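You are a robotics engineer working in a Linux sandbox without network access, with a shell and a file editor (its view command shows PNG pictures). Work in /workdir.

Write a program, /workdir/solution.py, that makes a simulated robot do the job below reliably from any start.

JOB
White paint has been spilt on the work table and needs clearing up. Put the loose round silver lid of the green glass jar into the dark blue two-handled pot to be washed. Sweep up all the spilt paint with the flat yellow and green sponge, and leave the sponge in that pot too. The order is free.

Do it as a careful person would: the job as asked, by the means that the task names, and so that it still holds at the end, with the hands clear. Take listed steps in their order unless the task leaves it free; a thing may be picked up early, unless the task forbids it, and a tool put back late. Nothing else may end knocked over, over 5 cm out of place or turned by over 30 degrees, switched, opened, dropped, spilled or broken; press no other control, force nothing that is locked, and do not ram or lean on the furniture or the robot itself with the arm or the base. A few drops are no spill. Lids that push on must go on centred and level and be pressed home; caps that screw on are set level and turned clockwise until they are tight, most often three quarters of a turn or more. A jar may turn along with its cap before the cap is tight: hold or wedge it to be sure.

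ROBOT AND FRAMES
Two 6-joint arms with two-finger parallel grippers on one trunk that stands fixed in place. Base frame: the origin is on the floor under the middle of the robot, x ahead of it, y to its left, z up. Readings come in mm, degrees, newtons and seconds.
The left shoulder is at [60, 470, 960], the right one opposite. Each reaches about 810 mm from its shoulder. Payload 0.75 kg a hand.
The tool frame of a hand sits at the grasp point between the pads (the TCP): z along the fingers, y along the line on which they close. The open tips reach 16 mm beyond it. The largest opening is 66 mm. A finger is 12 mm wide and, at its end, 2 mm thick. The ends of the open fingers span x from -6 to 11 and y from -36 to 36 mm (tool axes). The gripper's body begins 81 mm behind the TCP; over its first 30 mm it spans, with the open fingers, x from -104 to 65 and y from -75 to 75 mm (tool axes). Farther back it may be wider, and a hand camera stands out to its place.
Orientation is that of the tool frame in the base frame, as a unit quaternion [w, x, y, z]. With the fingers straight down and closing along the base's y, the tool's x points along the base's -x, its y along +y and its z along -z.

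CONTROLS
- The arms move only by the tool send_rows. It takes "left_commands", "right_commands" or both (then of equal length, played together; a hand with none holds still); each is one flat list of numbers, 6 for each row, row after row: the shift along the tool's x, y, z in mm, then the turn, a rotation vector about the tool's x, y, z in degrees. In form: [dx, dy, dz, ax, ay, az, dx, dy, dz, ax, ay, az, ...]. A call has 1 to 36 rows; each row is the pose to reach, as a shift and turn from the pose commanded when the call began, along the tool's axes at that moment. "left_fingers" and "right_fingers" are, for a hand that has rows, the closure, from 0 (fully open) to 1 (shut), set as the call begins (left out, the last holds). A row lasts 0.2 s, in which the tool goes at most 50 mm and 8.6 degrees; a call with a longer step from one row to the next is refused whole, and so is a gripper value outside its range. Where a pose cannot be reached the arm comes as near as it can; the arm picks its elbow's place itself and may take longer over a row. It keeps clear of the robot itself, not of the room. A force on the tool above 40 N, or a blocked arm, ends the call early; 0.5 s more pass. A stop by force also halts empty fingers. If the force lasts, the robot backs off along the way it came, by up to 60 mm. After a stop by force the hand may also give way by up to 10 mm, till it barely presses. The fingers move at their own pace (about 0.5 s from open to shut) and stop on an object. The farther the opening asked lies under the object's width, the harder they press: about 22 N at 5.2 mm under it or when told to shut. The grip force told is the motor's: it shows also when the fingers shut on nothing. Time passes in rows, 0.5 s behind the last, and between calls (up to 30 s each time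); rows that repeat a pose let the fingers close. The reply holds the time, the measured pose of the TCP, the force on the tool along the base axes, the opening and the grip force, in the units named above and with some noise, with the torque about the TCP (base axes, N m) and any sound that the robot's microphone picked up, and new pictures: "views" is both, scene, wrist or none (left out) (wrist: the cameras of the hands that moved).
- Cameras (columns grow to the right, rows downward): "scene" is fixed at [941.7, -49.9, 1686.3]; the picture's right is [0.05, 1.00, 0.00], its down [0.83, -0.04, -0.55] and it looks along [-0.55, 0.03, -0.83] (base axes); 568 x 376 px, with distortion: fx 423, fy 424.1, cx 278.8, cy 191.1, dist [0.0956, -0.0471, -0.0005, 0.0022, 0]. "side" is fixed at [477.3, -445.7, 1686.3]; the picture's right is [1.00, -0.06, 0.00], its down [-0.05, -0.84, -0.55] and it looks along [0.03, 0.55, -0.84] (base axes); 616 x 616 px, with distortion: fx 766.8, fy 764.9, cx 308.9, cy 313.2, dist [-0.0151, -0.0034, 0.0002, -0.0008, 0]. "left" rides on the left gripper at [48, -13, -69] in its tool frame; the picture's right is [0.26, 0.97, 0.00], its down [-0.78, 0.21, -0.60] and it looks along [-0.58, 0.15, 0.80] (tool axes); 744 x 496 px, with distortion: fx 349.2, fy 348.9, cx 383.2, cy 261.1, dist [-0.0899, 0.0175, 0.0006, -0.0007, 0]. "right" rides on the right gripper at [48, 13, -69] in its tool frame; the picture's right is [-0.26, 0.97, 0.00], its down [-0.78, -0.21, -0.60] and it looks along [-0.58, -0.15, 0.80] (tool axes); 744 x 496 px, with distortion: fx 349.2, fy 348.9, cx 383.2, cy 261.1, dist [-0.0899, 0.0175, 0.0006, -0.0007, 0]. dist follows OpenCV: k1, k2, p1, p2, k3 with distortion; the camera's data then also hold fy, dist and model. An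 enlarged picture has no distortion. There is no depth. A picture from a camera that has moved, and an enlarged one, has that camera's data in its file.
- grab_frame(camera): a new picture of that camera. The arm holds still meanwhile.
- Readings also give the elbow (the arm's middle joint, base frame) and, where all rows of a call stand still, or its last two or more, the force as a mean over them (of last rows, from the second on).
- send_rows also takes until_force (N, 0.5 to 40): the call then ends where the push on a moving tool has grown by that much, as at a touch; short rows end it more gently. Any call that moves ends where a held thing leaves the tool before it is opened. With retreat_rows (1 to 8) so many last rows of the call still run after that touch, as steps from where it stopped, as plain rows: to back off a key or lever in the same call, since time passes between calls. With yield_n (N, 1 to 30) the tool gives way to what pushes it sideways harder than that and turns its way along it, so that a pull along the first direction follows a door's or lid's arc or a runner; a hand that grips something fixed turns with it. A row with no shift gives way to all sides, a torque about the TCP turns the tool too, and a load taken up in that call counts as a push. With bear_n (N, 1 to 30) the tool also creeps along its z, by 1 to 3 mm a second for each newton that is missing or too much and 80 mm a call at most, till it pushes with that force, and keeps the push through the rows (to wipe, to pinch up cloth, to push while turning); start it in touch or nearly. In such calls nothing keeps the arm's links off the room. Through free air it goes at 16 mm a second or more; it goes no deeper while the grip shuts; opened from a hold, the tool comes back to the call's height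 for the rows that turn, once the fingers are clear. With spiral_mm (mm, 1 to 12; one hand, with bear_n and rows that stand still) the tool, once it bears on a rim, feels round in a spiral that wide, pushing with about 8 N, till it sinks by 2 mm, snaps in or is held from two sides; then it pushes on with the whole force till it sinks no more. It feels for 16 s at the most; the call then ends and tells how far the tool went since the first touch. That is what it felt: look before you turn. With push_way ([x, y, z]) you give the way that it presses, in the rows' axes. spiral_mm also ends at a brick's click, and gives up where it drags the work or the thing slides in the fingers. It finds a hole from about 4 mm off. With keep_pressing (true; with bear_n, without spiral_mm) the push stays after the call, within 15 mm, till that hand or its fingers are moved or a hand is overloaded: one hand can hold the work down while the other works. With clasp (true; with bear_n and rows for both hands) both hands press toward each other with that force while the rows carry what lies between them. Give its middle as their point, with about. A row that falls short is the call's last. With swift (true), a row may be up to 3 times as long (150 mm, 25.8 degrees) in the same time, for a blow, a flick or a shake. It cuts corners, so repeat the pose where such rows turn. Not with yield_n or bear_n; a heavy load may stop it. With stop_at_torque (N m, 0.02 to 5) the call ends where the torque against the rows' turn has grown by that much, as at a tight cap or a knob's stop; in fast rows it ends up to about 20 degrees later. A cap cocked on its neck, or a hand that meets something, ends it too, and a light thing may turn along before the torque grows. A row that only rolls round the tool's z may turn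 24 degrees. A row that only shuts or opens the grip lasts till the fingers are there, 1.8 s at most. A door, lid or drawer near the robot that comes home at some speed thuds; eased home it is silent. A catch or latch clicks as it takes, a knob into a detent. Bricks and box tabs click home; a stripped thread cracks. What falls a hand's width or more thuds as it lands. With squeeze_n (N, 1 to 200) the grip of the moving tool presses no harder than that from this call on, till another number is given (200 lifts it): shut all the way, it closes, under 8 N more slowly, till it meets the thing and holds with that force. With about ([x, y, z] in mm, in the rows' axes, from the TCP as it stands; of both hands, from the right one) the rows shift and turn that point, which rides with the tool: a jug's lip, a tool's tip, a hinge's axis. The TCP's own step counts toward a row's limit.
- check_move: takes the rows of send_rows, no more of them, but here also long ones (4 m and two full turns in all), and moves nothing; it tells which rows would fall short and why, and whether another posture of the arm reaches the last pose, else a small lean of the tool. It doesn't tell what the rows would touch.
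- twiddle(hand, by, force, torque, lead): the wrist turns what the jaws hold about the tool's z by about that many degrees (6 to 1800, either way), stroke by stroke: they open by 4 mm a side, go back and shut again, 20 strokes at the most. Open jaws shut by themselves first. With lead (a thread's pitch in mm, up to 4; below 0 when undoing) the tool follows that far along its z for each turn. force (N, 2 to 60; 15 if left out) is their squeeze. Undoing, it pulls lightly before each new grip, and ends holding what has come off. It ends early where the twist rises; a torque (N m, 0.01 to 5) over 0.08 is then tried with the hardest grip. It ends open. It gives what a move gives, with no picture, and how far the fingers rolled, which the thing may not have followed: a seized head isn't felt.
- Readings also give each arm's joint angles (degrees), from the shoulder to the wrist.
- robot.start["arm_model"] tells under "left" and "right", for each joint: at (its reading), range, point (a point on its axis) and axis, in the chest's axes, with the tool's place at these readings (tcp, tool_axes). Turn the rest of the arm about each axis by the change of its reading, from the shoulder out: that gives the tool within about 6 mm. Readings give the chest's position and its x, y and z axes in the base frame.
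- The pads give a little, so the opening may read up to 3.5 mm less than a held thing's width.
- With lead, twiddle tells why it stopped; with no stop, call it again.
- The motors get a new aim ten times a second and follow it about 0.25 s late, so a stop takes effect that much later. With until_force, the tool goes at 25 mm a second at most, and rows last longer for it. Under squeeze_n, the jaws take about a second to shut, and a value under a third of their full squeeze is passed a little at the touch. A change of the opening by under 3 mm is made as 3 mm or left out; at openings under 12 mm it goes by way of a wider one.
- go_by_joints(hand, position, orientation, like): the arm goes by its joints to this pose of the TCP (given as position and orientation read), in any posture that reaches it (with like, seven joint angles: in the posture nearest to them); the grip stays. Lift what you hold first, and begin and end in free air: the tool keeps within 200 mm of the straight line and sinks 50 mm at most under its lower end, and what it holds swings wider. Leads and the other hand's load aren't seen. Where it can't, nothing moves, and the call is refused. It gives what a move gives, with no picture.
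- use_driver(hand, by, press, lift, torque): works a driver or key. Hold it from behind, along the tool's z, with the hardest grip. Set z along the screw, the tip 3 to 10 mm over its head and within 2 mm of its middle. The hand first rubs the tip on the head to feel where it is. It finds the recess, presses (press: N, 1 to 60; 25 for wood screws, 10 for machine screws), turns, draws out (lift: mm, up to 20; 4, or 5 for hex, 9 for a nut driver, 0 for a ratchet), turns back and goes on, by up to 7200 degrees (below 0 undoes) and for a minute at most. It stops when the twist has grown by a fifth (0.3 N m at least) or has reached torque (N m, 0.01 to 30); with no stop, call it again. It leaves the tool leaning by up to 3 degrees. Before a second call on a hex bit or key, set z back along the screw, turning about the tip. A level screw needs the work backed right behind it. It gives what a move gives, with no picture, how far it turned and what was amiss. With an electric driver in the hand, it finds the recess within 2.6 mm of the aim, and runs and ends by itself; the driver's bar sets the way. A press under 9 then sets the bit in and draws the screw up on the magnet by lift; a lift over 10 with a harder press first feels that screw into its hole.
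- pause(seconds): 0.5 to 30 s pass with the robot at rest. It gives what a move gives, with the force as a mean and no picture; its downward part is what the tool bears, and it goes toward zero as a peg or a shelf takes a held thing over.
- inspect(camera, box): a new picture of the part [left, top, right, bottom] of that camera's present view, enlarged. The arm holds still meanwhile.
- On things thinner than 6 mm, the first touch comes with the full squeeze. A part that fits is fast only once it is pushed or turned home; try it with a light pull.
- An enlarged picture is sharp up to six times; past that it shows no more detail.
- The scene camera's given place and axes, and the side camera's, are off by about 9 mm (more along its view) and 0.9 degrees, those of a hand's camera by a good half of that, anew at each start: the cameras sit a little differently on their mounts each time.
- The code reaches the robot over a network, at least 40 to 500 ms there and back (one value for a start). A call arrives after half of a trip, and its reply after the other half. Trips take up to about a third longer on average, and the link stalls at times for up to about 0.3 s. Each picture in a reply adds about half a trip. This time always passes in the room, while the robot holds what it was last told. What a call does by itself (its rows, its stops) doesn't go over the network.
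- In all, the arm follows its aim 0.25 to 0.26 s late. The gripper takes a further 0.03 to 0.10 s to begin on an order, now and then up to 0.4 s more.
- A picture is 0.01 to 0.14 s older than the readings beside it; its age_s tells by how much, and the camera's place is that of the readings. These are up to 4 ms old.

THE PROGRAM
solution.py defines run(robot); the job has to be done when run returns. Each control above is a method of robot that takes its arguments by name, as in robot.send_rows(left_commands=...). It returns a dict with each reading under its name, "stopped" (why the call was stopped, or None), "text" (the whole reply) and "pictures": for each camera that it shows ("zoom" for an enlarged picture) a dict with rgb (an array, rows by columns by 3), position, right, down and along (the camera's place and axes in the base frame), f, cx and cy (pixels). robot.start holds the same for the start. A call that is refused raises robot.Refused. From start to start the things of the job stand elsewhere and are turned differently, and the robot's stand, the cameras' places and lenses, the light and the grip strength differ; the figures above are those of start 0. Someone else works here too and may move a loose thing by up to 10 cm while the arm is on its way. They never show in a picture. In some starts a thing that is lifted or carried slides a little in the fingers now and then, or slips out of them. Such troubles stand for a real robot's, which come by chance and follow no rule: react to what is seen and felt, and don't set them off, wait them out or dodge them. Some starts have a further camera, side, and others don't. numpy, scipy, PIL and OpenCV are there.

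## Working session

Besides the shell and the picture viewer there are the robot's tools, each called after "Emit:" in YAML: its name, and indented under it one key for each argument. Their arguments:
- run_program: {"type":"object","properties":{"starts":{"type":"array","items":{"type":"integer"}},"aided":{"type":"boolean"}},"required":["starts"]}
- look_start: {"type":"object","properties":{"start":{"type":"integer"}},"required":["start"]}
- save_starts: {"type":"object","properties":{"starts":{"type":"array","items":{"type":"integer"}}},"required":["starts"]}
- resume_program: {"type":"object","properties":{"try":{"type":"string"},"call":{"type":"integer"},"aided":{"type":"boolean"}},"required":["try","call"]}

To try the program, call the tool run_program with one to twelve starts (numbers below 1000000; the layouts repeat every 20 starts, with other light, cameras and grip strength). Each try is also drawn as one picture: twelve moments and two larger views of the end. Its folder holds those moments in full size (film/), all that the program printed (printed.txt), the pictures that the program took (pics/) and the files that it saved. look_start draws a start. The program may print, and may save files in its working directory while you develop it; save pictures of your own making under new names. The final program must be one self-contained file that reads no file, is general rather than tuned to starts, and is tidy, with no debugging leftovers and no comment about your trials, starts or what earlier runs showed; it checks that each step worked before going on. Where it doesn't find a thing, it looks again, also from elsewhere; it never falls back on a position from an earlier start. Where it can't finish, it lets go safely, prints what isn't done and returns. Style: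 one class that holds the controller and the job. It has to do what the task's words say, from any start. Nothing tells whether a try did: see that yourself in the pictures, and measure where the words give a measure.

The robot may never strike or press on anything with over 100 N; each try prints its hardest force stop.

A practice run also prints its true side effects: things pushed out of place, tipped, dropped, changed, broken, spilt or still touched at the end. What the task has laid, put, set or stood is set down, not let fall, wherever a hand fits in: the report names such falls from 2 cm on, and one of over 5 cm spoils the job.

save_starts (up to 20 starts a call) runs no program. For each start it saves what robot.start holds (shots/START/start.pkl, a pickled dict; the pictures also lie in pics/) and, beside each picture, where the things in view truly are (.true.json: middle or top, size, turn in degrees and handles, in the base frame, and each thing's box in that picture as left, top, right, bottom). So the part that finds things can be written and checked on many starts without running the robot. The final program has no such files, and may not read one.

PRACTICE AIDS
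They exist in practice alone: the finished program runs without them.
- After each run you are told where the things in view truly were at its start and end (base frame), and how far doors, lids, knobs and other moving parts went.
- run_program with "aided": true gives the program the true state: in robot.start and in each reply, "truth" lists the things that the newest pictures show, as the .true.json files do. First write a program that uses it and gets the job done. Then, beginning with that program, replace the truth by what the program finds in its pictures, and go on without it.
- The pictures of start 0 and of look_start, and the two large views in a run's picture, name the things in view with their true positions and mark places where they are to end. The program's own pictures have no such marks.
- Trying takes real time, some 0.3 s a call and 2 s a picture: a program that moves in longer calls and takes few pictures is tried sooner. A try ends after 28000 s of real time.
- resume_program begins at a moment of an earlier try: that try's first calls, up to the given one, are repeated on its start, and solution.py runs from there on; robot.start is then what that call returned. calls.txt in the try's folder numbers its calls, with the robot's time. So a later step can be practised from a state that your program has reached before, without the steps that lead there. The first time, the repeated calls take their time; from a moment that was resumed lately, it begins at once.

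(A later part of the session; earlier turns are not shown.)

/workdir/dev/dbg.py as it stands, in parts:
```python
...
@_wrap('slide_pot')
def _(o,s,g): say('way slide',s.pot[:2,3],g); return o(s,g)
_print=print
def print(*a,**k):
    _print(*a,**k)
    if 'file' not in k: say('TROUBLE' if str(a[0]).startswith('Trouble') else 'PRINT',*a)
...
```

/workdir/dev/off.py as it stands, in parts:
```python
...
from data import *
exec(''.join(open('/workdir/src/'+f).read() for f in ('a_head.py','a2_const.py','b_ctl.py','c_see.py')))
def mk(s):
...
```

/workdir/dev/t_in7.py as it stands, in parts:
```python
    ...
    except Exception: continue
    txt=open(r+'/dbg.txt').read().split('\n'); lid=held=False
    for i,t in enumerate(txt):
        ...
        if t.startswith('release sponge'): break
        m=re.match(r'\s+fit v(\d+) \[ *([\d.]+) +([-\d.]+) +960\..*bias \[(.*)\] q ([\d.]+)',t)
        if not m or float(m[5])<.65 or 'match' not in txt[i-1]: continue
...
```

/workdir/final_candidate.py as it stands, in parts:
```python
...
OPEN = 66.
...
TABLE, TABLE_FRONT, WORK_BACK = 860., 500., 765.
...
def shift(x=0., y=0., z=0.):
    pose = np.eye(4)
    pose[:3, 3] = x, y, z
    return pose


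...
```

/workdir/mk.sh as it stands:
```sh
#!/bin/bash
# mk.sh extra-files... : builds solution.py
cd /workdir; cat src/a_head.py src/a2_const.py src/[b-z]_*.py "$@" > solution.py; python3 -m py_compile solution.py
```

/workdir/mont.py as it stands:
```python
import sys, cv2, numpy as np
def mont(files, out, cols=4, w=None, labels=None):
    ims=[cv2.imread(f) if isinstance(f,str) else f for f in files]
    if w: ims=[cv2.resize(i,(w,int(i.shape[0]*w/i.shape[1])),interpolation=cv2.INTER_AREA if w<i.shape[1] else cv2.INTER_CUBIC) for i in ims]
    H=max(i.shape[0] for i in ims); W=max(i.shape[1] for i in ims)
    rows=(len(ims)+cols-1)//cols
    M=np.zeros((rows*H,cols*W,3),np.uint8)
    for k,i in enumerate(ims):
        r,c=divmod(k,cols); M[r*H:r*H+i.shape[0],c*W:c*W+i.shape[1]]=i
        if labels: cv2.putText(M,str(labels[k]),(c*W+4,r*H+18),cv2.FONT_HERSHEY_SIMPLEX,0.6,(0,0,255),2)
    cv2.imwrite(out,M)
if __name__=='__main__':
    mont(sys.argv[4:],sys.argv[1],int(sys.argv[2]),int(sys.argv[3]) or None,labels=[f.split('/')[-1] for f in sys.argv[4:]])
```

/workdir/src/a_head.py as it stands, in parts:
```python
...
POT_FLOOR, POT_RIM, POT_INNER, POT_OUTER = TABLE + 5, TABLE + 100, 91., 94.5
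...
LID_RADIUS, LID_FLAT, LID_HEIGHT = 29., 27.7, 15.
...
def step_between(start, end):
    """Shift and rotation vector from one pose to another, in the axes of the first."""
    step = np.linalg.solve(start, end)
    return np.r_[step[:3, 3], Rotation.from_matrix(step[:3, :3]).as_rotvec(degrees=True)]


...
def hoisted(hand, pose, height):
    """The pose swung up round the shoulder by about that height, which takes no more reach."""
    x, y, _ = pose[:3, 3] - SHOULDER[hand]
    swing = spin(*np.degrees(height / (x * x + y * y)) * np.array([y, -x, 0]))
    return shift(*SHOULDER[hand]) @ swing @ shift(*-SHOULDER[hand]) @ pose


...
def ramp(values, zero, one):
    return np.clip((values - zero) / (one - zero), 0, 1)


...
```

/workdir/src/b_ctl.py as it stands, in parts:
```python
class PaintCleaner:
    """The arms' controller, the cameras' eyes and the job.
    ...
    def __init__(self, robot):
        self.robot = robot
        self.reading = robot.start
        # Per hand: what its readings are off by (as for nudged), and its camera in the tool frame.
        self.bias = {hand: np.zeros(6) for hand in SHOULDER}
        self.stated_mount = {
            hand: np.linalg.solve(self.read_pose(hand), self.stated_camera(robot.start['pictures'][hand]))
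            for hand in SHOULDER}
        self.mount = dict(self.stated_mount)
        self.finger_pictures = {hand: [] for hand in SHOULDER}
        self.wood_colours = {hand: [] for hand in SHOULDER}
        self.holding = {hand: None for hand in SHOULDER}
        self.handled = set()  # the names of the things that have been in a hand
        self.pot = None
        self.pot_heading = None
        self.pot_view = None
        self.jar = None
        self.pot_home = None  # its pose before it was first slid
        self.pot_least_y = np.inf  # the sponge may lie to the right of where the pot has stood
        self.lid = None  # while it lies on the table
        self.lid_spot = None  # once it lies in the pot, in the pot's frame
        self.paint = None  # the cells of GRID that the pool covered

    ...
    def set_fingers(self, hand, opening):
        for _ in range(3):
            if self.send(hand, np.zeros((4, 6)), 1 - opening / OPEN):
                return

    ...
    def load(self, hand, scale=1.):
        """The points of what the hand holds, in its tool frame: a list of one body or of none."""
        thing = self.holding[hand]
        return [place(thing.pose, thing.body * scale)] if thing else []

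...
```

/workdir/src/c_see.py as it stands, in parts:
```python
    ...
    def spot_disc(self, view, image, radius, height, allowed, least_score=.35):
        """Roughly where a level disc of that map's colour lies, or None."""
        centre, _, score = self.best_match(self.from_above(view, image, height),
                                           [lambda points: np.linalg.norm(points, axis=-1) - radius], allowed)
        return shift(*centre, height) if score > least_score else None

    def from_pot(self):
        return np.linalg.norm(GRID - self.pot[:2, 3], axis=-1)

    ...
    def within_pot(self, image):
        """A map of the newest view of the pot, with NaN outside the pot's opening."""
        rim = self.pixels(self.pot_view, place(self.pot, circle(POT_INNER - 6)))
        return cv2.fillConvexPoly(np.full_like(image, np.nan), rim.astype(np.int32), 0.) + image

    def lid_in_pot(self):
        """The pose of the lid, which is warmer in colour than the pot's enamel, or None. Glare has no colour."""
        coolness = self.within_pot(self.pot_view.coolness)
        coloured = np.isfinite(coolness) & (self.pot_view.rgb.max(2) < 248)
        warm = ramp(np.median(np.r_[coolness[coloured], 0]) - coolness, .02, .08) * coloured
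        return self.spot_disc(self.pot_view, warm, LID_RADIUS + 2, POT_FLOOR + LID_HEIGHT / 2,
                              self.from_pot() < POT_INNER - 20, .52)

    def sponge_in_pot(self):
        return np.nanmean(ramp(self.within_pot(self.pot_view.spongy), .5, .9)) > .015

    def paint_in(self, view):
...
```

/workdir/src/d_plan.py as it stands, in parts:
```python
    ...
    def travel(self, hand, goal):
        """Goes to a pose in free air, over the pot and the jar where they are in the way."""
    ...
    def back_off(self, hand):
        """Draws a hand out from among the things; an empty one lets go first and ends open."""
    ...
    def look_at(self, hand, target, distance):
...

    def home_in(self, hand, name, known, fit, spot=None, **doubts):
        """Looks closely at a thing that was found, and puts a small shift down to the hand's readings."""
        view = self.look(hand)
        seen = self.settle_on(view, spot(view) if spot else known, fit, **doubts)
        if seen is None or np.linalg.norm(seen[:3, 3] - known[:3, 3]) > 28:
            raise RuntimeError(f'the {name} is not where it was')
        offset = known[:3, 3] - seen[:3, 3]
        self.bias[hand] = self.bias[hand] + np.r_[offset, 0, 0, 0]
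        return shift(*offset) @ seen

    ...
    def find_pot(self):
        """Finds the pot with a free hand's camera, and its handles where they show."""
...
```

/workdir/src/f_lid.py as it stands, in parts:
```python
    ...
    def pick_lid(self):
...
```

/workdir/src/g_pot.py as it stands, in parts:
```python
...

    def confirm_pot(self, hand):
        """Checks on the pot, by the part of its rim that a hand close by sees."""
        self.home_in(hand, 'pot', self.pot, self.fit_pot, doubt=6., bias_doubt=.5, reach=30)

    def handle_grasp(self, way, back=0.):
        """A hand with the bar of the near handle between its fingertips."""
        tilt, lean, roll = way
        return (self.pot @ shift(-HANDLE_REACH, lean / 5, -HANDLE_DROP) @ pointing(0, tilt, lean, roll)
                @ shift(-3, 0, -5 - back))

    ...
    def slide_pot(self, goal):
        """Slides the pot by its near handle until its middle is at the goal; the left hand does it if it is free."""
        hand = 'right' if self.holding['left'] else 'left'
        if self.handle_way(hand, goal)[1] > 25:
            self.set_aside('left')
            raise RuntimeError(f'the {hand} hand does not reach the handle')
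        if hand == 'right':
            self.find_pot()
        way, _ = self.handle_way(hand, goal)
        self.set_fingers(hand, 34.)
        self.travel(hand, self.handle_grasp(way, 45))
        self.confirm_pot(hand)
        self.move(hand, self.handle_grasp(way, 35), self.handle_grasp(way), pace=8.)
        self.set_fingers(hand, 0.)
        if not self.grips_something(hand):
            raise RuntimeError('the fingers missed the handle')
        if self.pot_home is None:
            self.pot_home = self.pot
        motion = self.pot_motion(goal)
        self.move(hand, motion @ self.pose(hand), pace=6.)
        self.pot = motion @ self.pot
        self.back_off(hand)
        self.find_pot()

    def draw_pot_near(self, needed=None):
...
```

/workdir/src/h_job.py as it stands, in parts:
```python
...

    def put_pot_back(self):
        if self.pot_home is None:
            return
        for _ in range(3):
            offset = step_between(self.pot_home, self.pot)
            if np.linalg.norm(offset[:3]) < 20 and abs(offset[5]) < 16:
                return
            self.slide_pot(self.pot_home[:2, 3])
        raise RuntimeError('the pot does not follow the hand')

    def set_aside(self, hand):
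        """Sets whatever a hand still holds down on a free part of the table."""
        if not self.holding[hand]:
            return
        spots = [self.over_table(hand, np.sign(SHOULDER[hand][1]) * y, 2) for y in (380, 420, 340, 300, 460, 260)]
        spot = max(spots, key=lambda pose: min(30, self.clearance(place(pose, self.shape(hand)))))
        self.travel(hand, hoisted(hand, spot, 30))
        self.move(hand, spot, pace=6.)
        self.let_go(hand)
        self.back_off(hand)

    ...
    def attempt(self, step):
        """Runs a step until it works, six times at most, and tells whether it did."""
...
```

```bash
cd /workdir && python3 - <<'E'
import glob,re,numpy as np
# how far the pot ends from the goal of a slide
out=[]
for r in sorted(glob.glob('runs/03[1-6]_*')):
    try: T=open(r+'/dbg.txt').read().split('\n')
    except Exception: continue
    for i,t in enumerate(T):
        if t.startswith('way slide'):
            g=np.array(re.findall(r'-?[\d.]+',t)[2:4],float); grip=False
            for k in range(i+1,len(T)):
                if T[k].startswith('TROUBLE'): break
                if ' send 0 ' in T[k]: grip=True
                m=re.match(r'\s+fit v(\d+) \[ *([\d.]+) +([-\d.]+) +960\.',T[k])
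                if grip and m: out.append((round(float(np.hypot(float(m[2])-g[0],float(m[3])-g[1]))),r[5:])); break
out.sort(); print(len(out),np.percentile([o[0] for o in out],[50,90]),out[-8:])
from dev.ed import *
cut('c_see.py','    def lid_in_pot(self):','    def sponge_in_pot(self):','''    def lid_in_pot(self):
        """The pose of the lid, which is warmer and darker than the pot's enamel, or None. Glare has no colour."""
        view = self.pot_view
        coolness, light = self.within_pot(view.coolness), np.log(self.within_pot(view.blue))
        coloured = np.isfinite(coolness) & (view.rgb.max(2) < 248)
        warmer = (np.median(np.r_[coolness[coloured], 0]) - coolness) * coloured
        darker = np.clip(np.nanmedian(light) - light, 0, .4)
        return self.spot_disc(view, ramp(warmer + darker / 10, .04, .09), LID_RADIUS + 2, POT_FLOOR + LID_HEIGHT / 2,
                              self.from_pot() < POT_INNER - 20, .58)

''')
cut('g_pot.py','    def confirm_pot(self, hand):','    def handle_grasp(self','''    def pot_is_at(self, pose, within=20.):
        offset = step_between(pose, self.pot)
        return np.linalg.norm(offset[:3]) < within and abs(offset[5]) < 16

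    def confirm_pot(self, hand):
        """Checks on the pot, by the part of its rim that a hand close by sees.

        If that fails twice although the full view in between showed the pot unmoved, the full view counts.
        """
        doubted, self.doubted_pot = self.doubted_pot, None
        try:
            self.home_in(hand, 'pot', self.pot, self.fit_pot, doubt=1.5, bias_doubt=.12, reach=30)
        except RuntimeError:
            if doubted is None or not self.pot_is_at(doubted, 10.):
                self.doubted_pot = self.pot
                raise

''')
sub('g_pot.py','''        self.travel(hand, self.handle_grasp(way, 45))
''','''        approach = self.handle_grasp(way, 45)
        camera_height = (approach @ self.mount[hand])[2, 3]
        self.travel(hand, hoisted(hand, approach, max(0, POT_RIM + 60 - camera_height)))
''')
sub('g_pot.py','''        self.pot = motion @ self.pot
        self.back_off(hand)
        self.find_pot()
''','''        self.pot = meant = motion @ self.pot
        self.back_off(hand)
        self.find_pot()
        if not self.pot_is_at(meant, 25.):
            raise RuntimeError('the pot has not followed the hand')
''')
cut('h_job.py','    def put_pot_back(self):','    def set_aside(self','''    def put_pot_back(self):
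        if self.pot_home is not None and not self.pot_is_at(self.pot_home):
            self.slide_pot(self.pot_home[:2, 3])

''')
sub('g_pot.py','def pot_is_at(self, pose, within=20.):','def pot_is_at(self, pose, within=22.):')
sub('g_pot.py','self.pot_is_at(meant, 25.)','self.pot_is_at(meant)')
sub('a2_const.py' if False else 'b_ctl.py' if 'self.pot_home = None' in open('src/b_ctl.py').read() else 'a2_const.py' if 'self.pot_home = None' in open('src/a2_const.py').read() else 'a_head.py','''        self.pot_least_y = np.inf''','''        self.doubted_pot = None  # its supposed pose when a close check last failed
        self.pot_least_y = np.inf''')
E
./mk.sh dev/dbg.py; awk 'length>120' src/*.py; sed -n 1,75p src/g_pot.py
```

```text
119 [ 6.  13.2] [(15, '033_start417391'), (15, '033_start636475'), (16, '032_start77716'), (16, '033_start392828'), (20, '032_start110'), (31, '032_start110'), (60, '031_start15210'), (75, '031_start110')]
    # ---- The pot

    def pot_is_at(self, pose, within=22.):
        offset = step_between(pose, self.pot)
        return np.linalg.norm(offset[:3]) < within and abs(offset[5]) < 16

    def confirm_pot(self, hand):
        """Checks on the pot, by the part of its rim that a hand close by sees.

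        If that fails twice although the full view in between showed the pot unmoved, the full view counts.
        """
        doubted, self.doubted_pot = self.doubted_pot, None
        try:
            self.home_in(hand, 'pot', self.pot, self.fit_pot, doubt=1.5, bias_doubt=.12, reach=30)
        except RuntimeError:
            if doubted is None or not self.pot_is_at(doubted, 10.):
                self.doubted_pot = self.pot
                raise

    def handle_grasp(self, way, back=0.):
        """A hand with the bar of the near handle between its fingertips."""
        tilt, lean, roll = way
        return (self.pot @ shift(-HANDLE_REACH, lean / 5, -HANDLE_DROP) @ pointing(0, tilt, lean, roll)
                @ shift(-3, 0, -5 - back))

    def pot_motion(self, goal):
        """The motion that brings the pot's middle to the goal, turned as it was before it was first slid."""
        home = self.pot if self.pot_home is None else self.pot_home
        return shift(*goal - home[:2, 3]) @ home @ np.linalg.inv(self.pot)

    def handle_way(self, hand, goal):
        """The best way for a hand to take the handle and slide the pot to the goal, and its cost."""
        motion = self.pot_motion(goal)

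        def cost(way):
            grasp = self.handle_grasp(way)
            poses = [self.handle_grasp(way, 45), grasp, motion @ grasp]
            return self.stretch(hand, poses) + np.hypot(*way[:2]) / 10 + abs(arm_joints(hand, grasp)[5]) / 50

        way = min(product(range(0, 61, 5), range(-40, 41, 5), (90, -90)), key=cost)
        return way, cost(way)

    def slide_pot(self, goal):
        """Slides the pot by its near handle until its middle is at the goal; the left hand does it if it is free."""
        hand = 'right' if self.holding['left'] else 'left'
        if self.handle_way(hand, goal)[1] > 25:
            self.set_aside('left')
            raise RuntimeError(f'the {hand} hand does not reach the handle')
        if hand == 'right':
            self.find_pot()
        way, _ = self.handle_way(hand, goal)
        self.set_fingers(hand, 34.)
        approach = self.handle_grasp(way, 45)
        camera_height = (approach @ self.mount[hand])[2, 3]
        self.travel(hand, hoisted(hand, approach, max(0, POT_RIM + 60 - camera_height)))
        self.confirm_pot(hand)
        self.move(hand, self.handle_grasp(way, 35), self.handle_grasp(way), pace=8.)
        self.set_fingers(hand, 0.)
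        if not self.grips_something(hand):
            raise RuntimeError('the fingers missed the handle')
        if self.pot_home is None:
            self.pot_home = self.pot
        motion = self.pot_motion(goal)
        self.move(hand, motion @ self.pose(hand), pace=6.)
        self.pot = meant = motion @ self.pot
        self.back_off(hand)
        self.find_pot()
        if not self.pot_is_at(meant):
            raise RuntimeError('the pot has not followed the hand')

    def draw_pot_near(self, needed=None):
        """Slides the pot to where the left hand reaches its floor, as far as the lid and the jar allow.

        It also goes clear of the needed points, if there are any.
        """
```

```bash
cd /workdir && for r in 031_start15210 031_start110; do echo == $r; grep -m1 -A17 'way slide' runs/$r/dbg.txt | cut -c1-130; done; echo; grep -A16 'way slide' runs/032_start110/dbg.txt | cut -c1-130 | tail -36
```

```text
== 031_start15210
way slide [631.8   7.4] [590.   32.4]
   20 l send 34 w 34.0 0.0
   24 l to [479.  20. 992. -98.  14.  26.] e [ 1.3 -1.2  4.4] 0.8 Fz -0.3 w 34.0 0.1
      fit v04 [631.2   8.  960.    0.    0.   -2. ] d [-0.6  0.6  0. ] bias [-3.2 -0.3 -1. ] q 1.00
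   28 l to [497.   7. 953. -98.  14.  26.] e [-1.1  0.4  3.2] 0.3 Fz -3.8 w 34.0 0.1
   30 l send 0 w 9.7 24.7
   33 l to [456.  33. 957. -98.  14.  26.] e [ 0.7 -0.4  7.7] 1.1 Fz -1.8 w 9.7 25.2
   35 l send 35 w 34.6 0.0
   37 l to [ 438.   46. 1010.  -99.   15.   28.] e [ 0.2  0.4 -2.1] 0.1 Fz 0.1 w 34.6 0.1
   40 l send 66 w 65.5 0.1
   44 l to [ 458.   80. 1070.  -46.   22.    0.] e [-2.3  3.1 12.2] 0.8 Fz -12.7 w 65.5 0.1
      match [646.  54.] 0 0.89
      fit v05 [644.7  56.4 960.    0.    0.    0. ] d [-1.3  2.4  0. ] bias [-0.3 -0.  -0.1] q 1.00
   48 l to [ 472.  132. 1121.  -40.   24.    0.] e [-0.4  0.9  0.7] 0.1 Fz 3.0 w 65.5 0.1
      match [646.  56.] 0 0.92
      fit v06 [643.2  57.4 960.    0.    0.    0. ] d [-2.8  1.4  0. ] bias [-0.2  0.1  0.3] q 0.96
   53 l to [ 556.  290. 1066.  -21.   12.    0.] e [-1.8  1.4 -1.7] 0.9 Fz -11.7 w 65.5 0.1
      match [656. 390.] 0 0.26
== 031_start110
way slide [630.8   7.8] [590.   32.8]
   17 l send 34 w 34.0 0.0
   22 l to [478.  20. 992. -98.  14.  26.] e [ 0.8 -0.7 -2.5] 0.7 Fz -7.3 w 34.0 0.1
      fit v04 [625.6  12.6 960.    0.    0.   -2. ] d [-5.2  4.8  0. ] bias [-8.2  0.  -2. ] q 0.87
   25 l to [496.   8. 953. -98.  14.  26.] e [-1.6  1.4 -1.1] 0.3 Fz -3.4 w 34.0 0.0
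   27 l send 0 w 9.5 28.9
   29 l to [457.  35. 954. -98.  14.  26.] e [ 0.3 -0.4  2.5] 0.7 Fz 0.0 w 9.5 28.7
   31 l send 34 w 34.5 0.1
   34 l to [ 437.   47. 1001.  -99.   14.   27.] e [-0.1 -0.4  1.9] 0.5 Fz 0.8 w 34.5 0.1
   36 l send 66 w 65.5 0.0
   39 l to [ 464.   79. 1070.  -45.   24.    0.] e [-3.3  1.7 11.9] 0.8 Fz -9.4 w 65.5 0.0
      match [586.  28.] 0 0.66
      fit v05 [583.   26.3 960.    0.    0.    0. ] d [-3.  -1.7  0. ] bias [-1.6  0.  -0.4] q 0.93
   44 l to [ 559.  292. 1064.  -21.   14.    0.] e [ 0.8  4.  -2.5] 0.8 Fz -8.9 w 65.5 0.0
      match [646. 394.] 0 0.25
   48 l to [567. 209. 993. -29.  14.   0.] e [ 0.8 -0.7 -2.4] 0.6 Fz -3.6 w 65.5 0.0
      fit v07 [588.8 181.5 875.    0.    0.    0. ] d [ 0.8 -0.5  0. ] bias [-1.4 -0.2 -0.6] q 1.00
   52 l to [567. 193. 926. -29.  35.  -0.] e [ 1.9 -0.2  2.6] 0.3 Fz -1.5 w 65.5 0.0

--
way slide [612.2   9.9] [590.   97.1]
   66 l to [ 575.  300. 1053.  -20.   35.    0.] e [ 1.   1.3 -1.9] 0.7 Fz -9.1 w 56.4 29.2
   70 r to [ 474.  -49. 1063.   47.   30.    0.] e [-1.3 -2.  -4.8] 0.9 Fz -6.8 w 66.0 0.0
      match [610.   0.] 0 0.85
      fit v09 [613.4   2.2 960.    0.    0.    0. ] d [3.4 2.2 0. ] bias [-0.7 -0.2 -0.6] q 0.84
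      fit v09 [613.4   2.2 960.    0.    0.    0. ] d [3.4 2.2 0. ] bias [-0.7 -0.2 -0.6] q 0.84
   73 r send 34 w 34.0 0.0
   77 r to [452.  -9. 982. 108.  23. -44.] e [ 1.3  0.8 -0.4] 0.3 Fz 5.0 w 34.0 0.0
      fit v10 [613.8  -2.2 960.    0.    0.   -2. ] d [ 0.4 -4.4  0. ] bias [-1.   1.7 -0.7] q 0.96
      fit v10 [615.3  -0.7 960.    0.    0.   -2. ] d [ 1.9 -2.9  0. ] bias [-0.4  1.5 -0.7] q 0.99
   81 r to [478.  13. 952. 108.  23. -44.] e [-0.4  1.5 -5. ] 0.3 Fz 0.6 w 34.0 0.0
   82 r send 0 w 9.5 28.8
   87 r to [460. 108. 951. 108.  23. -45.] e [ 1.2 -2.6  0.5] 0.9 Fz -2.4 w 10.0 29.0
   89 r send 35 w 35.0 0.0
   92 r to [434.  83. 998. 107.  24. -45.] e [-6.2  7.4 -9.1] 1.8 Fz -1.4 w 35.0 0.0
   94 r send 66 w 66.0 0.1
   98 r to [ 452.   20. 1053.   53.   38.   -0.] e [-2.1 -3.5 13.1] 1.7 Fz -5.9 w 66.0 0.1
--
way slide [587.3  85.8] [631.1   7.1]
  321 l send 34 w 34.0 0.2
  325 l to [ 439.  124.  992. -108.   14.   26.] e [-1.7 -0.3  0.5] 0.2 Fz 2.2 w 34.0 0.0
      fit v32 [585.8  89.2 960.    0.    0.  -12. ] d [-1.5  3.4  0. ] bias [-4.2  0.6 -1.4] q 0.92
      fit v32 [585.8  89.2 960.    0.    0.  -12. ] d [-1.5  3.4  0. ] bias [-4.2  0.6 -1.4] q 0.92
  329 l to [ 455.  109.  953. -108.   14.   26.] e [-0.6 -1.  -1.7] 0.5 Fz -0.5 w 34.0 0.0
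  330 l send 0 w 9.5 29.5
  335 l to [499.   6. 953. -98.  13.  26.] e [ 1.7  2.2 -0.1] 0.6 Fz -0.4 w 9.5 28.9
  337 l send 34 w 34.5 0.1
  340 l to [483.  20. 998. -98.  14.  26.] e [ -1.2  -3.2 -13.4] 1.6 Fz 5.5 w 34.5 0.0
  341 l send 66 w 65.5 0.0
  345 l to [ 496.   61. 1064.  -44.   30.   -0.] e [-2.4  2.5  0.2] 0.4 Fz -4.7 w 65.5 0.1
      match [630.  12.] 0 0.74
      fit v33 [630.1   9.3 960.    0.    0.    0. ] d [ 0.1 -2.7  0. ] bias [-4.2  0.2 -1.5] q 0.93
      fit v33 [630.1   9.3 960.    0.    0.    0. ] d [ 0.1 -2.7  0. ] bias [-4.2  0.2 -1.5] q 0.93
  350 l to [ 575.  300. 1053.  -20.   35.    0.] e [-2.7  2.6  1.2] 0.6 Fz 4.2 w 65.5 0.0
  352 r to [ 575. -300. 1053.   20.   35.   -0.] e [-1.   0.6 -0.8] 0.2 Fz -4.0 w 66.0 0.1
```

```bash
cd /workdir && python3 - <<'E'
import glob,re,numpy as np
for r in sorted(glob.glob('runs/02[2-9]_*')+glob.glob('runs/03[0-6]_*')):
    try: T=open(r+'/dbg.txt').read().split('\n')
    except Exception: continue
    seq=[]; goal=None; jump=False; slid=False; last=None
    for i,t in enumerate(T):
        if t.startswith('way slide'): g=np.array(re.findall(r'-?[\d.]+',t)[2:4],float); pend=g
        if ' send 0 ' in t and 'pend' in dir() and pend is not None and float(t.split()[5])<20: last=pend; pend=None; slid=True; seq.append('S(%d,%d)'%tuple(last))
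        m=re.match(r'\s+fit v(\d+) \[ *([\d.]+) +([-\d.]+) +960\..* q ([\d.]+)',t)
        if m and 'match' in T[i-1] and float(m[4])>.65:
            p=np.array([float(m[2]),float(m[3])])
            if last is None: seq.append('(%d,%d)'%tuple(p))
            elif np.linalg.norm(p-last)>25: seq.append('JUMP(%d,%d)'%tuple(p)); jump|=slid
            last=p
    if jump: print(r[5:],*seq,'end (%d,%d)'%tuple(last))
E
```

```text
026_start100 (609,26) S(590,31) JUMP(641,49) S(590,99) S(609,26) end (612,34)
030_start110 (630,7) S(590,32) JUMP(628,7) S(590,97) S(630,7) end (628,11)
030_start7730 (632,7) S(590,27) JUMP(667,45) S(590,97) S(632,7) end (633,15)
031_start110 (630,7) S(590,32) S(590,97) JUMP(662,118) S(622,147) S(630,7) end (626,11)
031_start15210 (631,7) S(590,32) JUMP(644,56) S(590,97) S(631,7) end (631,7)
032_start110 (631,7) S(590,32) JUMP(612,9) S(590,97) S(631,7) end (630,9)
```

```bash
cd /workdir && for r in 030_start110 032_start110; do echo == $r; grep -m1 -A15 'way slide' runs/$r/dbg.txt | cut -c1-130; done;  python3 mont.py view/a.png 3 600 runs/032_start110/v01.jpg runs/032_start110/v04.jpg runs/032_start110/v05.jpg runs/030_start110/v01.jpg runs/030_start110/v04.jpg runs/030_start110/v05.jpg
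```

```text
== 030_start110
way slide [630.7   7.4] [590.   32.4]
   17 l send 34 w 34.0 0.0
   22 l to [478.  20. 992. -98.  14.  26.] e [-0.1 -0.2 -2.8] 0.8 Fz -6.7 w 34.0 0.1
      fit v04 [625.3  12.9 960.    0.    0.   -2. ] d [-5.3  5.4  0. ] bias [-8.3 -0.2 -2. ] q 0.90
   25 l to [496.   8. 953. -98.  14.  26.] e [-1.3  1.5  1. ] 0.0 Fz -2.8 w 34.0 0.1
   27 l send 0 w 8.7 29.3
   28 l send None w 0.0 22.4 stopped in row 3 (left hand): the held thing left the tool; the commanded pose is now the measured on
   30 l to [459.  35. 957. -98.  14.  26.] e [2.4 1.4 3.1] 0.3 Fz 1.1 w 0.0 22.5
   33 l send 25 w 25.0 0.0
   36 l to [ 442.   48. 1000.  -99.   14.   27.] e [-3.2  1.3 13.8] 1.7 Fz 1.6 w 25.0 0.0
   38 l send 66 w 66.0 0.1
   42 l to [ 464.   79. 1070.  -45.   24.   -0.] e [-2.2  3.  10.8] 1.0 Fz -11.9 w 66.0 0.0
      match [630.   8.] 0 0.64
      fit v05 [628.4   7.6 960.    0.    0.    0. ] d [-1.6 -0.4  0. ] bias [-2.   0.2 -0.7] q 0.99
   45 l to [ 462.   93. 1117.  -45.   28.    0.] e [ 0.9 -0.2  2.6] 0.6 Fz 5.7 w 66.0 0.1
      match [630.   8.] 0 0.68
== 032_start110
way slide [631.1   7.1] [590.   32.1]
   17 l send 34 w 34.0 0.0
   22 l to [479.  19. 992. -98.  14.  26.] e [-0.  -1.  -0.3] 1.0 Fz -0.4 w 34.0 0.1
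      fit v04 [625.7  11.9 960.    0.    0.   -2. ] d [-5.4  4.9  0. ] bias [-7.9 -0.1 -1.9] q 0.89
      fit v04 [627.9  10.5 960.    0.    0.   -2. ] d [-3.2  3.4  0. ] bias [-5.6  0.  -1.5] q 0.87
   25 l to [497.   7. 953. -98.  14.  26.] e [-1.1  0.7  1.1] 0.2 Fz -1.4 w 34.0 0.1
   27 l send 0 w 9.2 29.3
   29 l send None w 0.0 22.4 stopped in row 7 (left hand): the held thing left the tool; the commanded pose is now the measured on
   31 l to [458.  34. 956. -98.  14.  26.] e [0.8 0.6 1.6] 0.2 Fz 1.2 w 0.0 22.5
   34 l send 25 w 25.0 0.0
   36 l to [440.  47. 998. -98.  14.  26.] e [-1.9  2.8 13.1] 1.5 Fz -1.1 w 25.0 0.0
   38 l send 66 w 66.0 0.1
   42 l to [ 464.   78. 1070.  -46.   24.    0.] e [-3.9  3.3 13.5] 1.3 Fz -12.1 w 66.0 0.0
      match [614.  12.] 0 0.88
      fit v05 [612.2   9.9 960.    0.    0.    0. ] d [-1.8 -2.1  0. ] bias [-1.9  0.1 -0.6] q 0.98
      fit v05 [612.2   9.9 960.    0.    0.    0. ] d [-1.8 -2.1  0. ] bias [-1.9  0.1 -0.6] q 0.98
```

View /workdir/view/a.png

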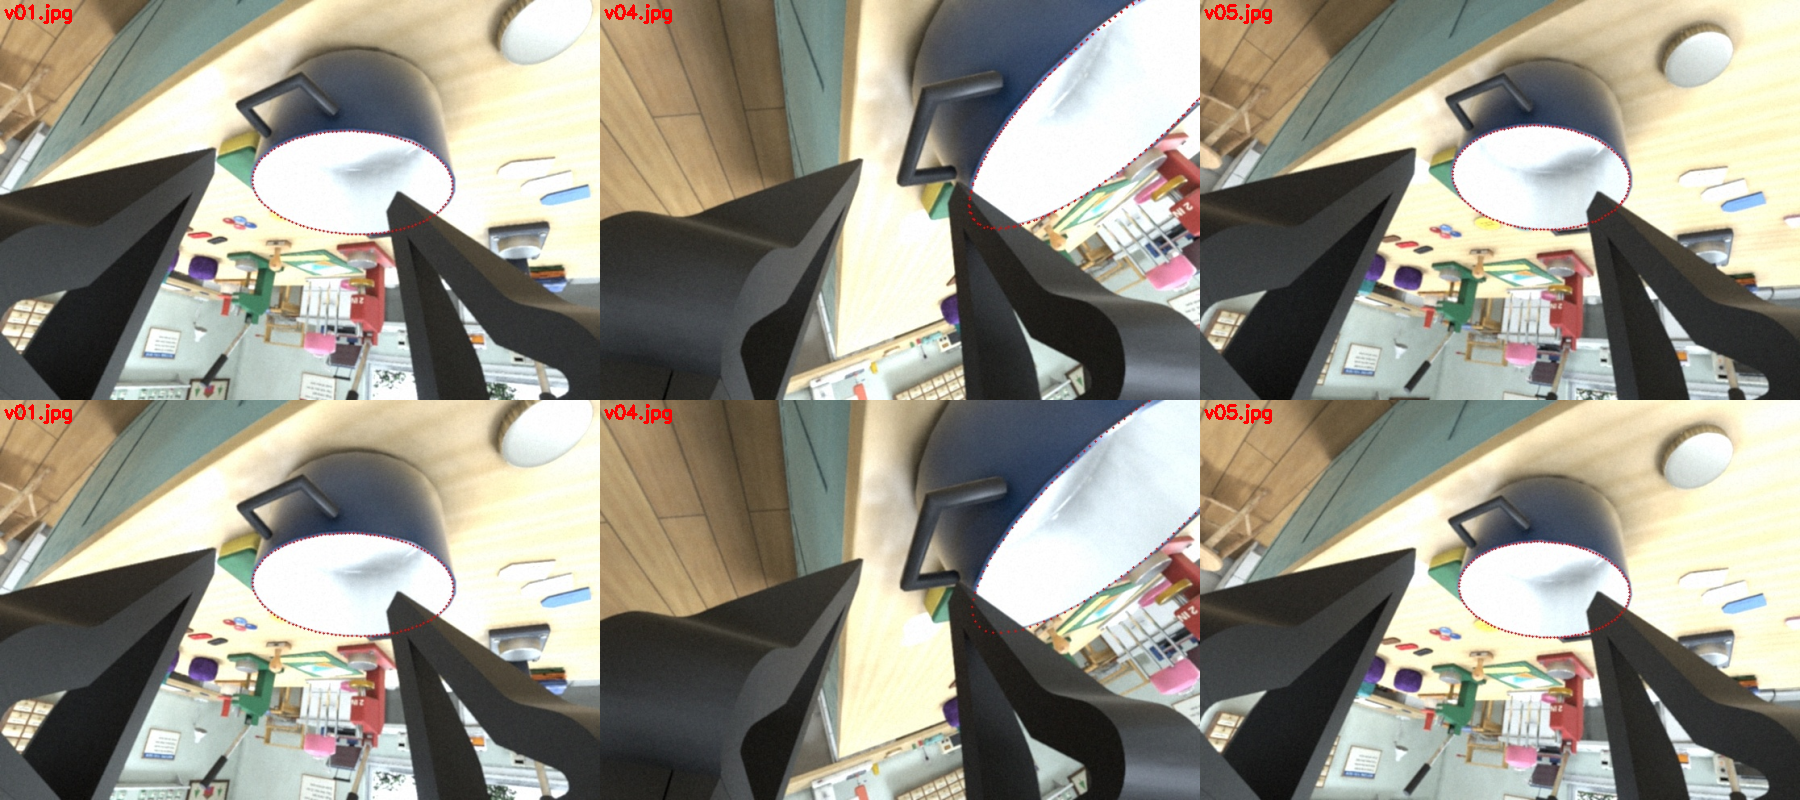

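```bash
cd /workdir && python3 - <<'E'
from dev.ed import *
sub('g_pot.py','@ shift(-3, 0, -5 - back))','@ shift(-3, 0, -2 - back))')
E
sed -n '124,137p' runs/034_start573041/calls.txt | tr '\n' ';'; echo; sed -n '16,24p' runs/034_start219687/calls.txt | tr '\n' ';'
cat > dev/res1.py <<'E'

def run(robot):
    import os
    S=_pk.load(open('/workdir/shots/0/start.pkl','rb'))
    c=PaintCleaner(SimpleNamespace(start=S)); c.robot=robot; robot.start.setdefault('pictures',{}); robot.start['pictures'].setdefault('scene',None); c.reading=robot.start
    try:
        c.set_fingers('left',OPEN); c.back_off('left')
        for y in (300,200,250): c.look_at('left',np.array((600.,y,TABLE)),300.)
        c.find_pot(); print('pot',c.pot[:2,3])
        if c.sponge_in_pot():
            c.pot_home=shift(738,115,POT_RIM); print(c.attempt(c.put_pot_back),c.pot[:2,3])
        else:
            c.pick_lid(); c.handled.add('lid'); print(c.attempt(c.put_lid_in_pot),c.pot[:2,3])
    finally: _pk.dump(_LOG,open('log.pkl','wb'))
E
./mk.sh dev/dbg.py dev/res1.py
```

```text
124 346.3 s send_rows;125 349.8 s send_rows;126 351.4 s send_rows;127 354.6 s send_rows;128 355.5 s send_rows;129 358.2 s send_rows;130 362.5 s send_rows;131 363.4 s send_rows;132 365.4 s send_rows;133 367.0 s send_rows;134 368.5 s send_rows;135 369.9 s send_rows;136 374.6 s send_rows;137 375.4 s send_rows;
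16 39.4 s send_rows;17 43.5 s send_rows;18 44.3 s send_rows;19 47.2 s send_rows;20 48.0 s send_rows;21 51.8 s send_rows;22 52.6 s send_rows;23 55.4 s send_rows;24 56.1 s send_rows;
```

Emit:
resume_program:
  try: "034_start573041"
  call: 128

```text
start 573041: the program ran to its end; ended at 409 s after 23 calls; force stops 0; side effects: none; picture: runs/037_start573041/film.png
truly, at the start (base frame, mm): jar lid middle [590.0, 230.0, 867.0], turned 90.0 degrees; enamel dye pot middle [655.0, 70.0, 910.0], turned -180.0 degrees; sponge middle [632.0, -85.0, 876.0]
truly, at the end (base frame, mm): jar lid middle [784.0, 117.0, 871.0], turned 71.0 degrees; enamel dye pot middle [736.0, 110.0, 910.0], turned 179.0 degrees; sponge middle [736.0, 89.0, 896.0]; pigment jar middle [757.0, 335.0, 914.0], turned -41.0 degrees; coat button middle [800.0, -320.0, 862.0], turned 56.0 degrees; coat button middle [800.0, -285.0, 862.0], turned 142.0 degrees; plywood hang tag middle [800.0, 229.0, 862.0], turned -101.0 degrees; coat button middle [835.0, -320.0, 862.0], turned 165.0 degrees; coat button middle [835.0, -285.0, 862.0], turned -48.0 degrees; badge blank middle [810.0, -170.0, 863.0], turned -90.0 degrees; plywood hang tag middle [850.0, 259.0, 862.0], turned -79.0 degrees; leather fob middle [800.0, -500.0, 863.0], turned 90.0 degrees; badge blank middle [810.0, -20.0, 863.0], turned -90.0 degrees; leather fob middle [845.0, -480.0, 863.0], turned 87.0 degrees; badge blank middle [840.0, -95.0, 863.0], turned -90.0 degrees; plywood hang tag middle [900.0, 289.0, 862.0], turned -75.0 degrees
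truly, parts that move: hole punch ram slides from 0 (shut) to 42 (open) mm: -0 at the start, -0 to -0 on the way, -0 at the end; hole punch lever turns from 0 (shut) to 43 (open) degrees: -0 at the start, -0 to -0 on the way, -0 at the end; badge press ram slides from 0 (shut) to 42 (open) mm: -0 at the start, -0 to -0 on the way, -0 at the end
pot [591.3 109.5]
True [734.6 112.2]
```

Emit:
resume_program:
  try: "034_start219687"
  call: 20

```text
start 219687: the program ran to its end; ended at 176 s after 55 calls; force stops 0; side effects: dye pot was pushed out of place; picture: runs/038_start219687/film.png
truly, at the start (base frame, mm): jar lid middle [590.0, 230.0, 867.0], turned 90.0 degrees; enamel dye pot middle [682.0, 67.0, 910.0], turned -178.0 degrees; sponge middle [600.0, -90.0, 876.0]
truly, at the end (base frame, mm): jar lid middle [678.0, 110.0, 871.0], turned 68.0 degrees; enamel dye pot middle [625.0, 107.0, 910.0], turned 177.0 degrees; sponge middle [600.0, -90.0, 876.0]; coat button middle [800.0, -320.0, 862.0], turned 56.0 degrees; coat button middle [800.0, -285.0, 862.0], turned 142.0 degrees; coat button middle [835.0, -320.0, 862.0], turned 165.0 degrees; coat button middle [835.0, -285.0, 862.0], turned -48.0 degrees; badge blank middle [810.0, -170.0, 863.0], turned -90.0 degrees; leather fob middle [800.0, -500.0, 863.0], turned 90.0 degrees; pigment jar middle [693.0, 395.0, 914.0], turned 125.0 degrees; leather fob middle [845.0, -480.0, 863.0], turned 87.0 degrees; plywood hang tag middle [800.0, 229.0, 862.0], turned -101.0 degrees; badge blank middle [840.0, -95.0, 863.0], turned -90.0 degrees; leather fob middle [890.0, -460.0, 863.0], turned 101.0 degrees; rubber stamp middle [950.0, -290.0, 899.0], turned -100.0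 degrees; badge blank middle [810.0, -20.0, 863.0], turned -90.0 degrees
pot [657.4  85.6]
Trouble: the pot is not where it was.
True [623.4 110.6]
```

```bash
cd /workdir && grep -A32 -m1 'way slide' runs/038_start219687/dbg.txt | cut -c1-130; n=$(grep -B1 -m1 TROUBLE runs/038_start219687/dbg.txt | head -1 | awk '{print $2}'); python3 mont.py view/a.png 2 744 runs/038_start219687/$n.jpg runs/037_start573041/v04.jpg
```

```text
way slide [657.4  85.6] [606.  120.6]
   91 l to [ 575.  300. 1053.  -20.   35.    0.] e [-0.6 -1.6  0.3] 0.2 Fz -8.4 w 56.8 33.1
   95 r to [ 506.    9. 1043.   48.   44.   -0.] e [ 0.4  0.2 -5.3] 1.0 Fz -6.0 w 66.0 0.1
      match [654.  98.] 0 0.62
      fit v08 [648.1  93.8 960.    0.    0.    0. ] d [-5.9 -4.2  0. ] bias [1.2 2.3 5.1] q 0.87
      fit v08 [648.1  93.8 960.    0.    0.    0. ] d [-5.9 -4.2  0. ] bias [1.2 2.3 5.1] q 0.87
   98 r send 34 w 34.0 0.1
  103 r to [ 483.   72. 1008.  117.   20.  -57.] e [ 0.   0.  -0.2] 0.5 Fz 6.0 w 34.0 0.0
      fit v09 [643.2 125.2 960.    0.    0.    2. ] d [-4.9 31.4  0. ] bias [1.2 1.5 5.8] q 0.99
      fit v09 [643.2 125.2 960.    0.    0.    2. ] d [-5.  31.4  0. ] bias [1.2 1.5 5.8] q 0.99
TROUBLE Trouble: the pot is not where it was.
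  105 r send 59 w 59.2 0.0
  107 r send 66 w 66.0 0.1
  112 r to [ 496.    9. 1045.   49.   40.    0.] e [-0.5 -0.9 -0.3] 0.5 Fz -10.1 w 66.0 0.1
      match [642.  92.] 0 0.86
      fit v10 [646.9  94.7 960.    0.    0.    0. ] d [4.9 2.7 0. ] bias [-0.9  2.   5.2] q 0.90
      fit v10 [646.9  94.7 960.    0.    0.    0. ] d [4.9 2.7 0. ] bias [-0.9  2.   5.2] q 0.90
way slide [646.9  94.7] [606.  120.6]
  116 r to [ 495.   10. 1045.   49.   40.   -0.] e [-0.1 -1.1  1. ] 0.4 Fz -9.7 w 66.0 0.1
      match [648.  96.] 0 0.87
      fit v11 [648.2  93.6 960.    0.    0.    0. ] d [ 0.2 -2.4  0. ] bias [-1.1  2.   5.3] q 0.89
      fit v11 [648.2  93.6 960.    0.    0.    0. ] d [ 0.2 -2.4  0. ] bias [-1.1  2.   5.3] q 0.89
  119 r send 34 w 34.0 0.1
  123 r to [ 484.   72. 1008.  117.   20.  -57.] e [-1.   2.3  1.3] 0.2 Fz 5.2 w 34.0 0.1
      fit v12 [640.7 119.8 960.    0.    0.    2. ] d [-7.5 26.2  0. ] bias [-1.2  1.6  5.6] q 0.97
      fit v12 [640.7 119.8 960.    0.    0.    2. ] d [-7.5 26.2  0. ] bias [-1.2  1.6  5.5] q 0.96
  128 r to [514.  96. 950. 116.  19. -54.] e [-1.7  2.7  1.8] 0.4 Fz 0.4 w 34.0 0.7
  129 r send 0 w 14.4 33.2
  132 r to [473. 126. 958. 117.  19. -55.] e [ 1.8 -1.7  3.4] 1.3 Fz -1.7 w 9.6 33.0
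  134 r send 35 w 34.4 0.1
  137 r to [442. 102. 998. 116.  20. -56.] e [ 0.1 -0.6  2.9] 0.6 Fz -0.6 w 34.4 0.1
  138 r send 66 w 65.6 0.0
  140 l to [ 575.  300. 1053.  -20.   35.    0.] e [-2.4 -0.7 -3.2] 0.5 Fz 5.4 w 56.8 32.9
```

View /workdir/view/a.png

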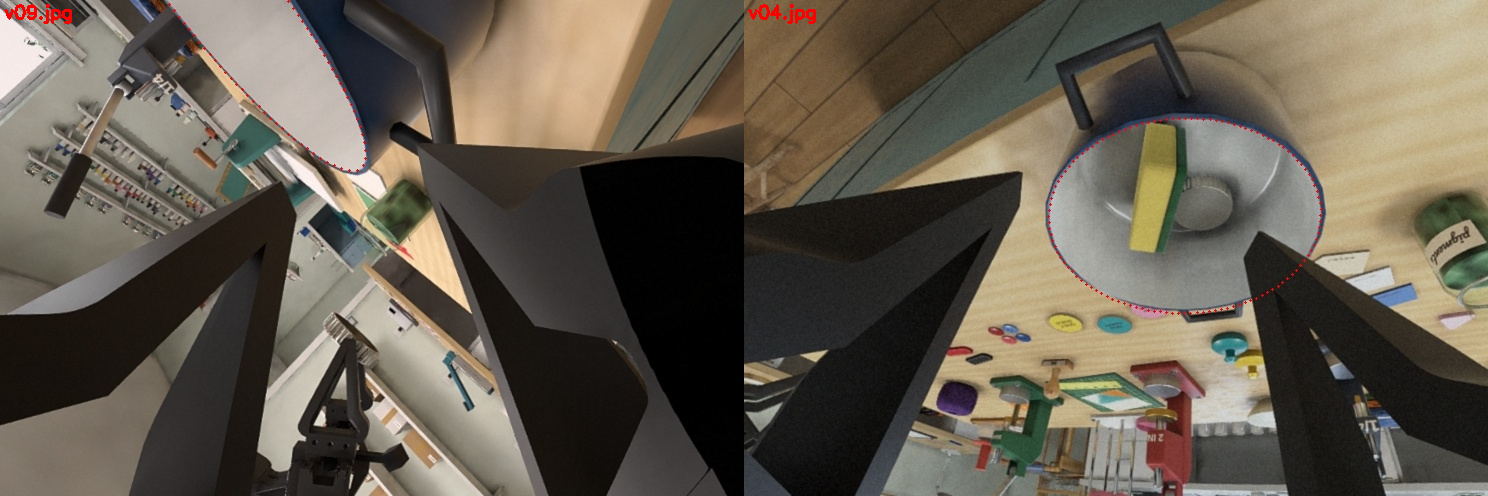

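```bash
cd /workdir && python3 - <<'E'
from dev.ed import *
cut('g_pot.py','    def confirm_pot(self, hand):','    def handle_grasp(self','''    def confirm_pot(self, hand):
        """Checks on the pot, by the part of its rim that a hand close by sees.

        Where the full view has found the pot unmoved after a failed check, the hand's readings or its
        close view were at fault, and the check only serves to correct the readings.
        """
        unmoved = self.doubted_pot is not None and self.pot_is_at(self.doubted_pot, 10.)
        self.doubted_pot = None
        try:
            self.home_in(hand, 'pot', self.pot, self.fit_pot, slack=45. if unmoved else 28.,
                         doubt=1.5, bias_doubt=.12, reach=30)
        except RuntimeError:
            if not unmoved:
                self.doubted_pot = self.pot
                raise

''')
sub('d_plan.py','def home_in(self, hand, name, known, fit, spot=None, **doubts):','def home_in(self, hand, name, known, fit, spot=None, slack=28., **doubts):')
sub('d_plan.py','known[:3, 3]) > 28:','known[:3, 3]) > slack:')
E
./mk.sh dev/dbg.py; awk 'length>120' src/*.py
```

```text
(no output)
```

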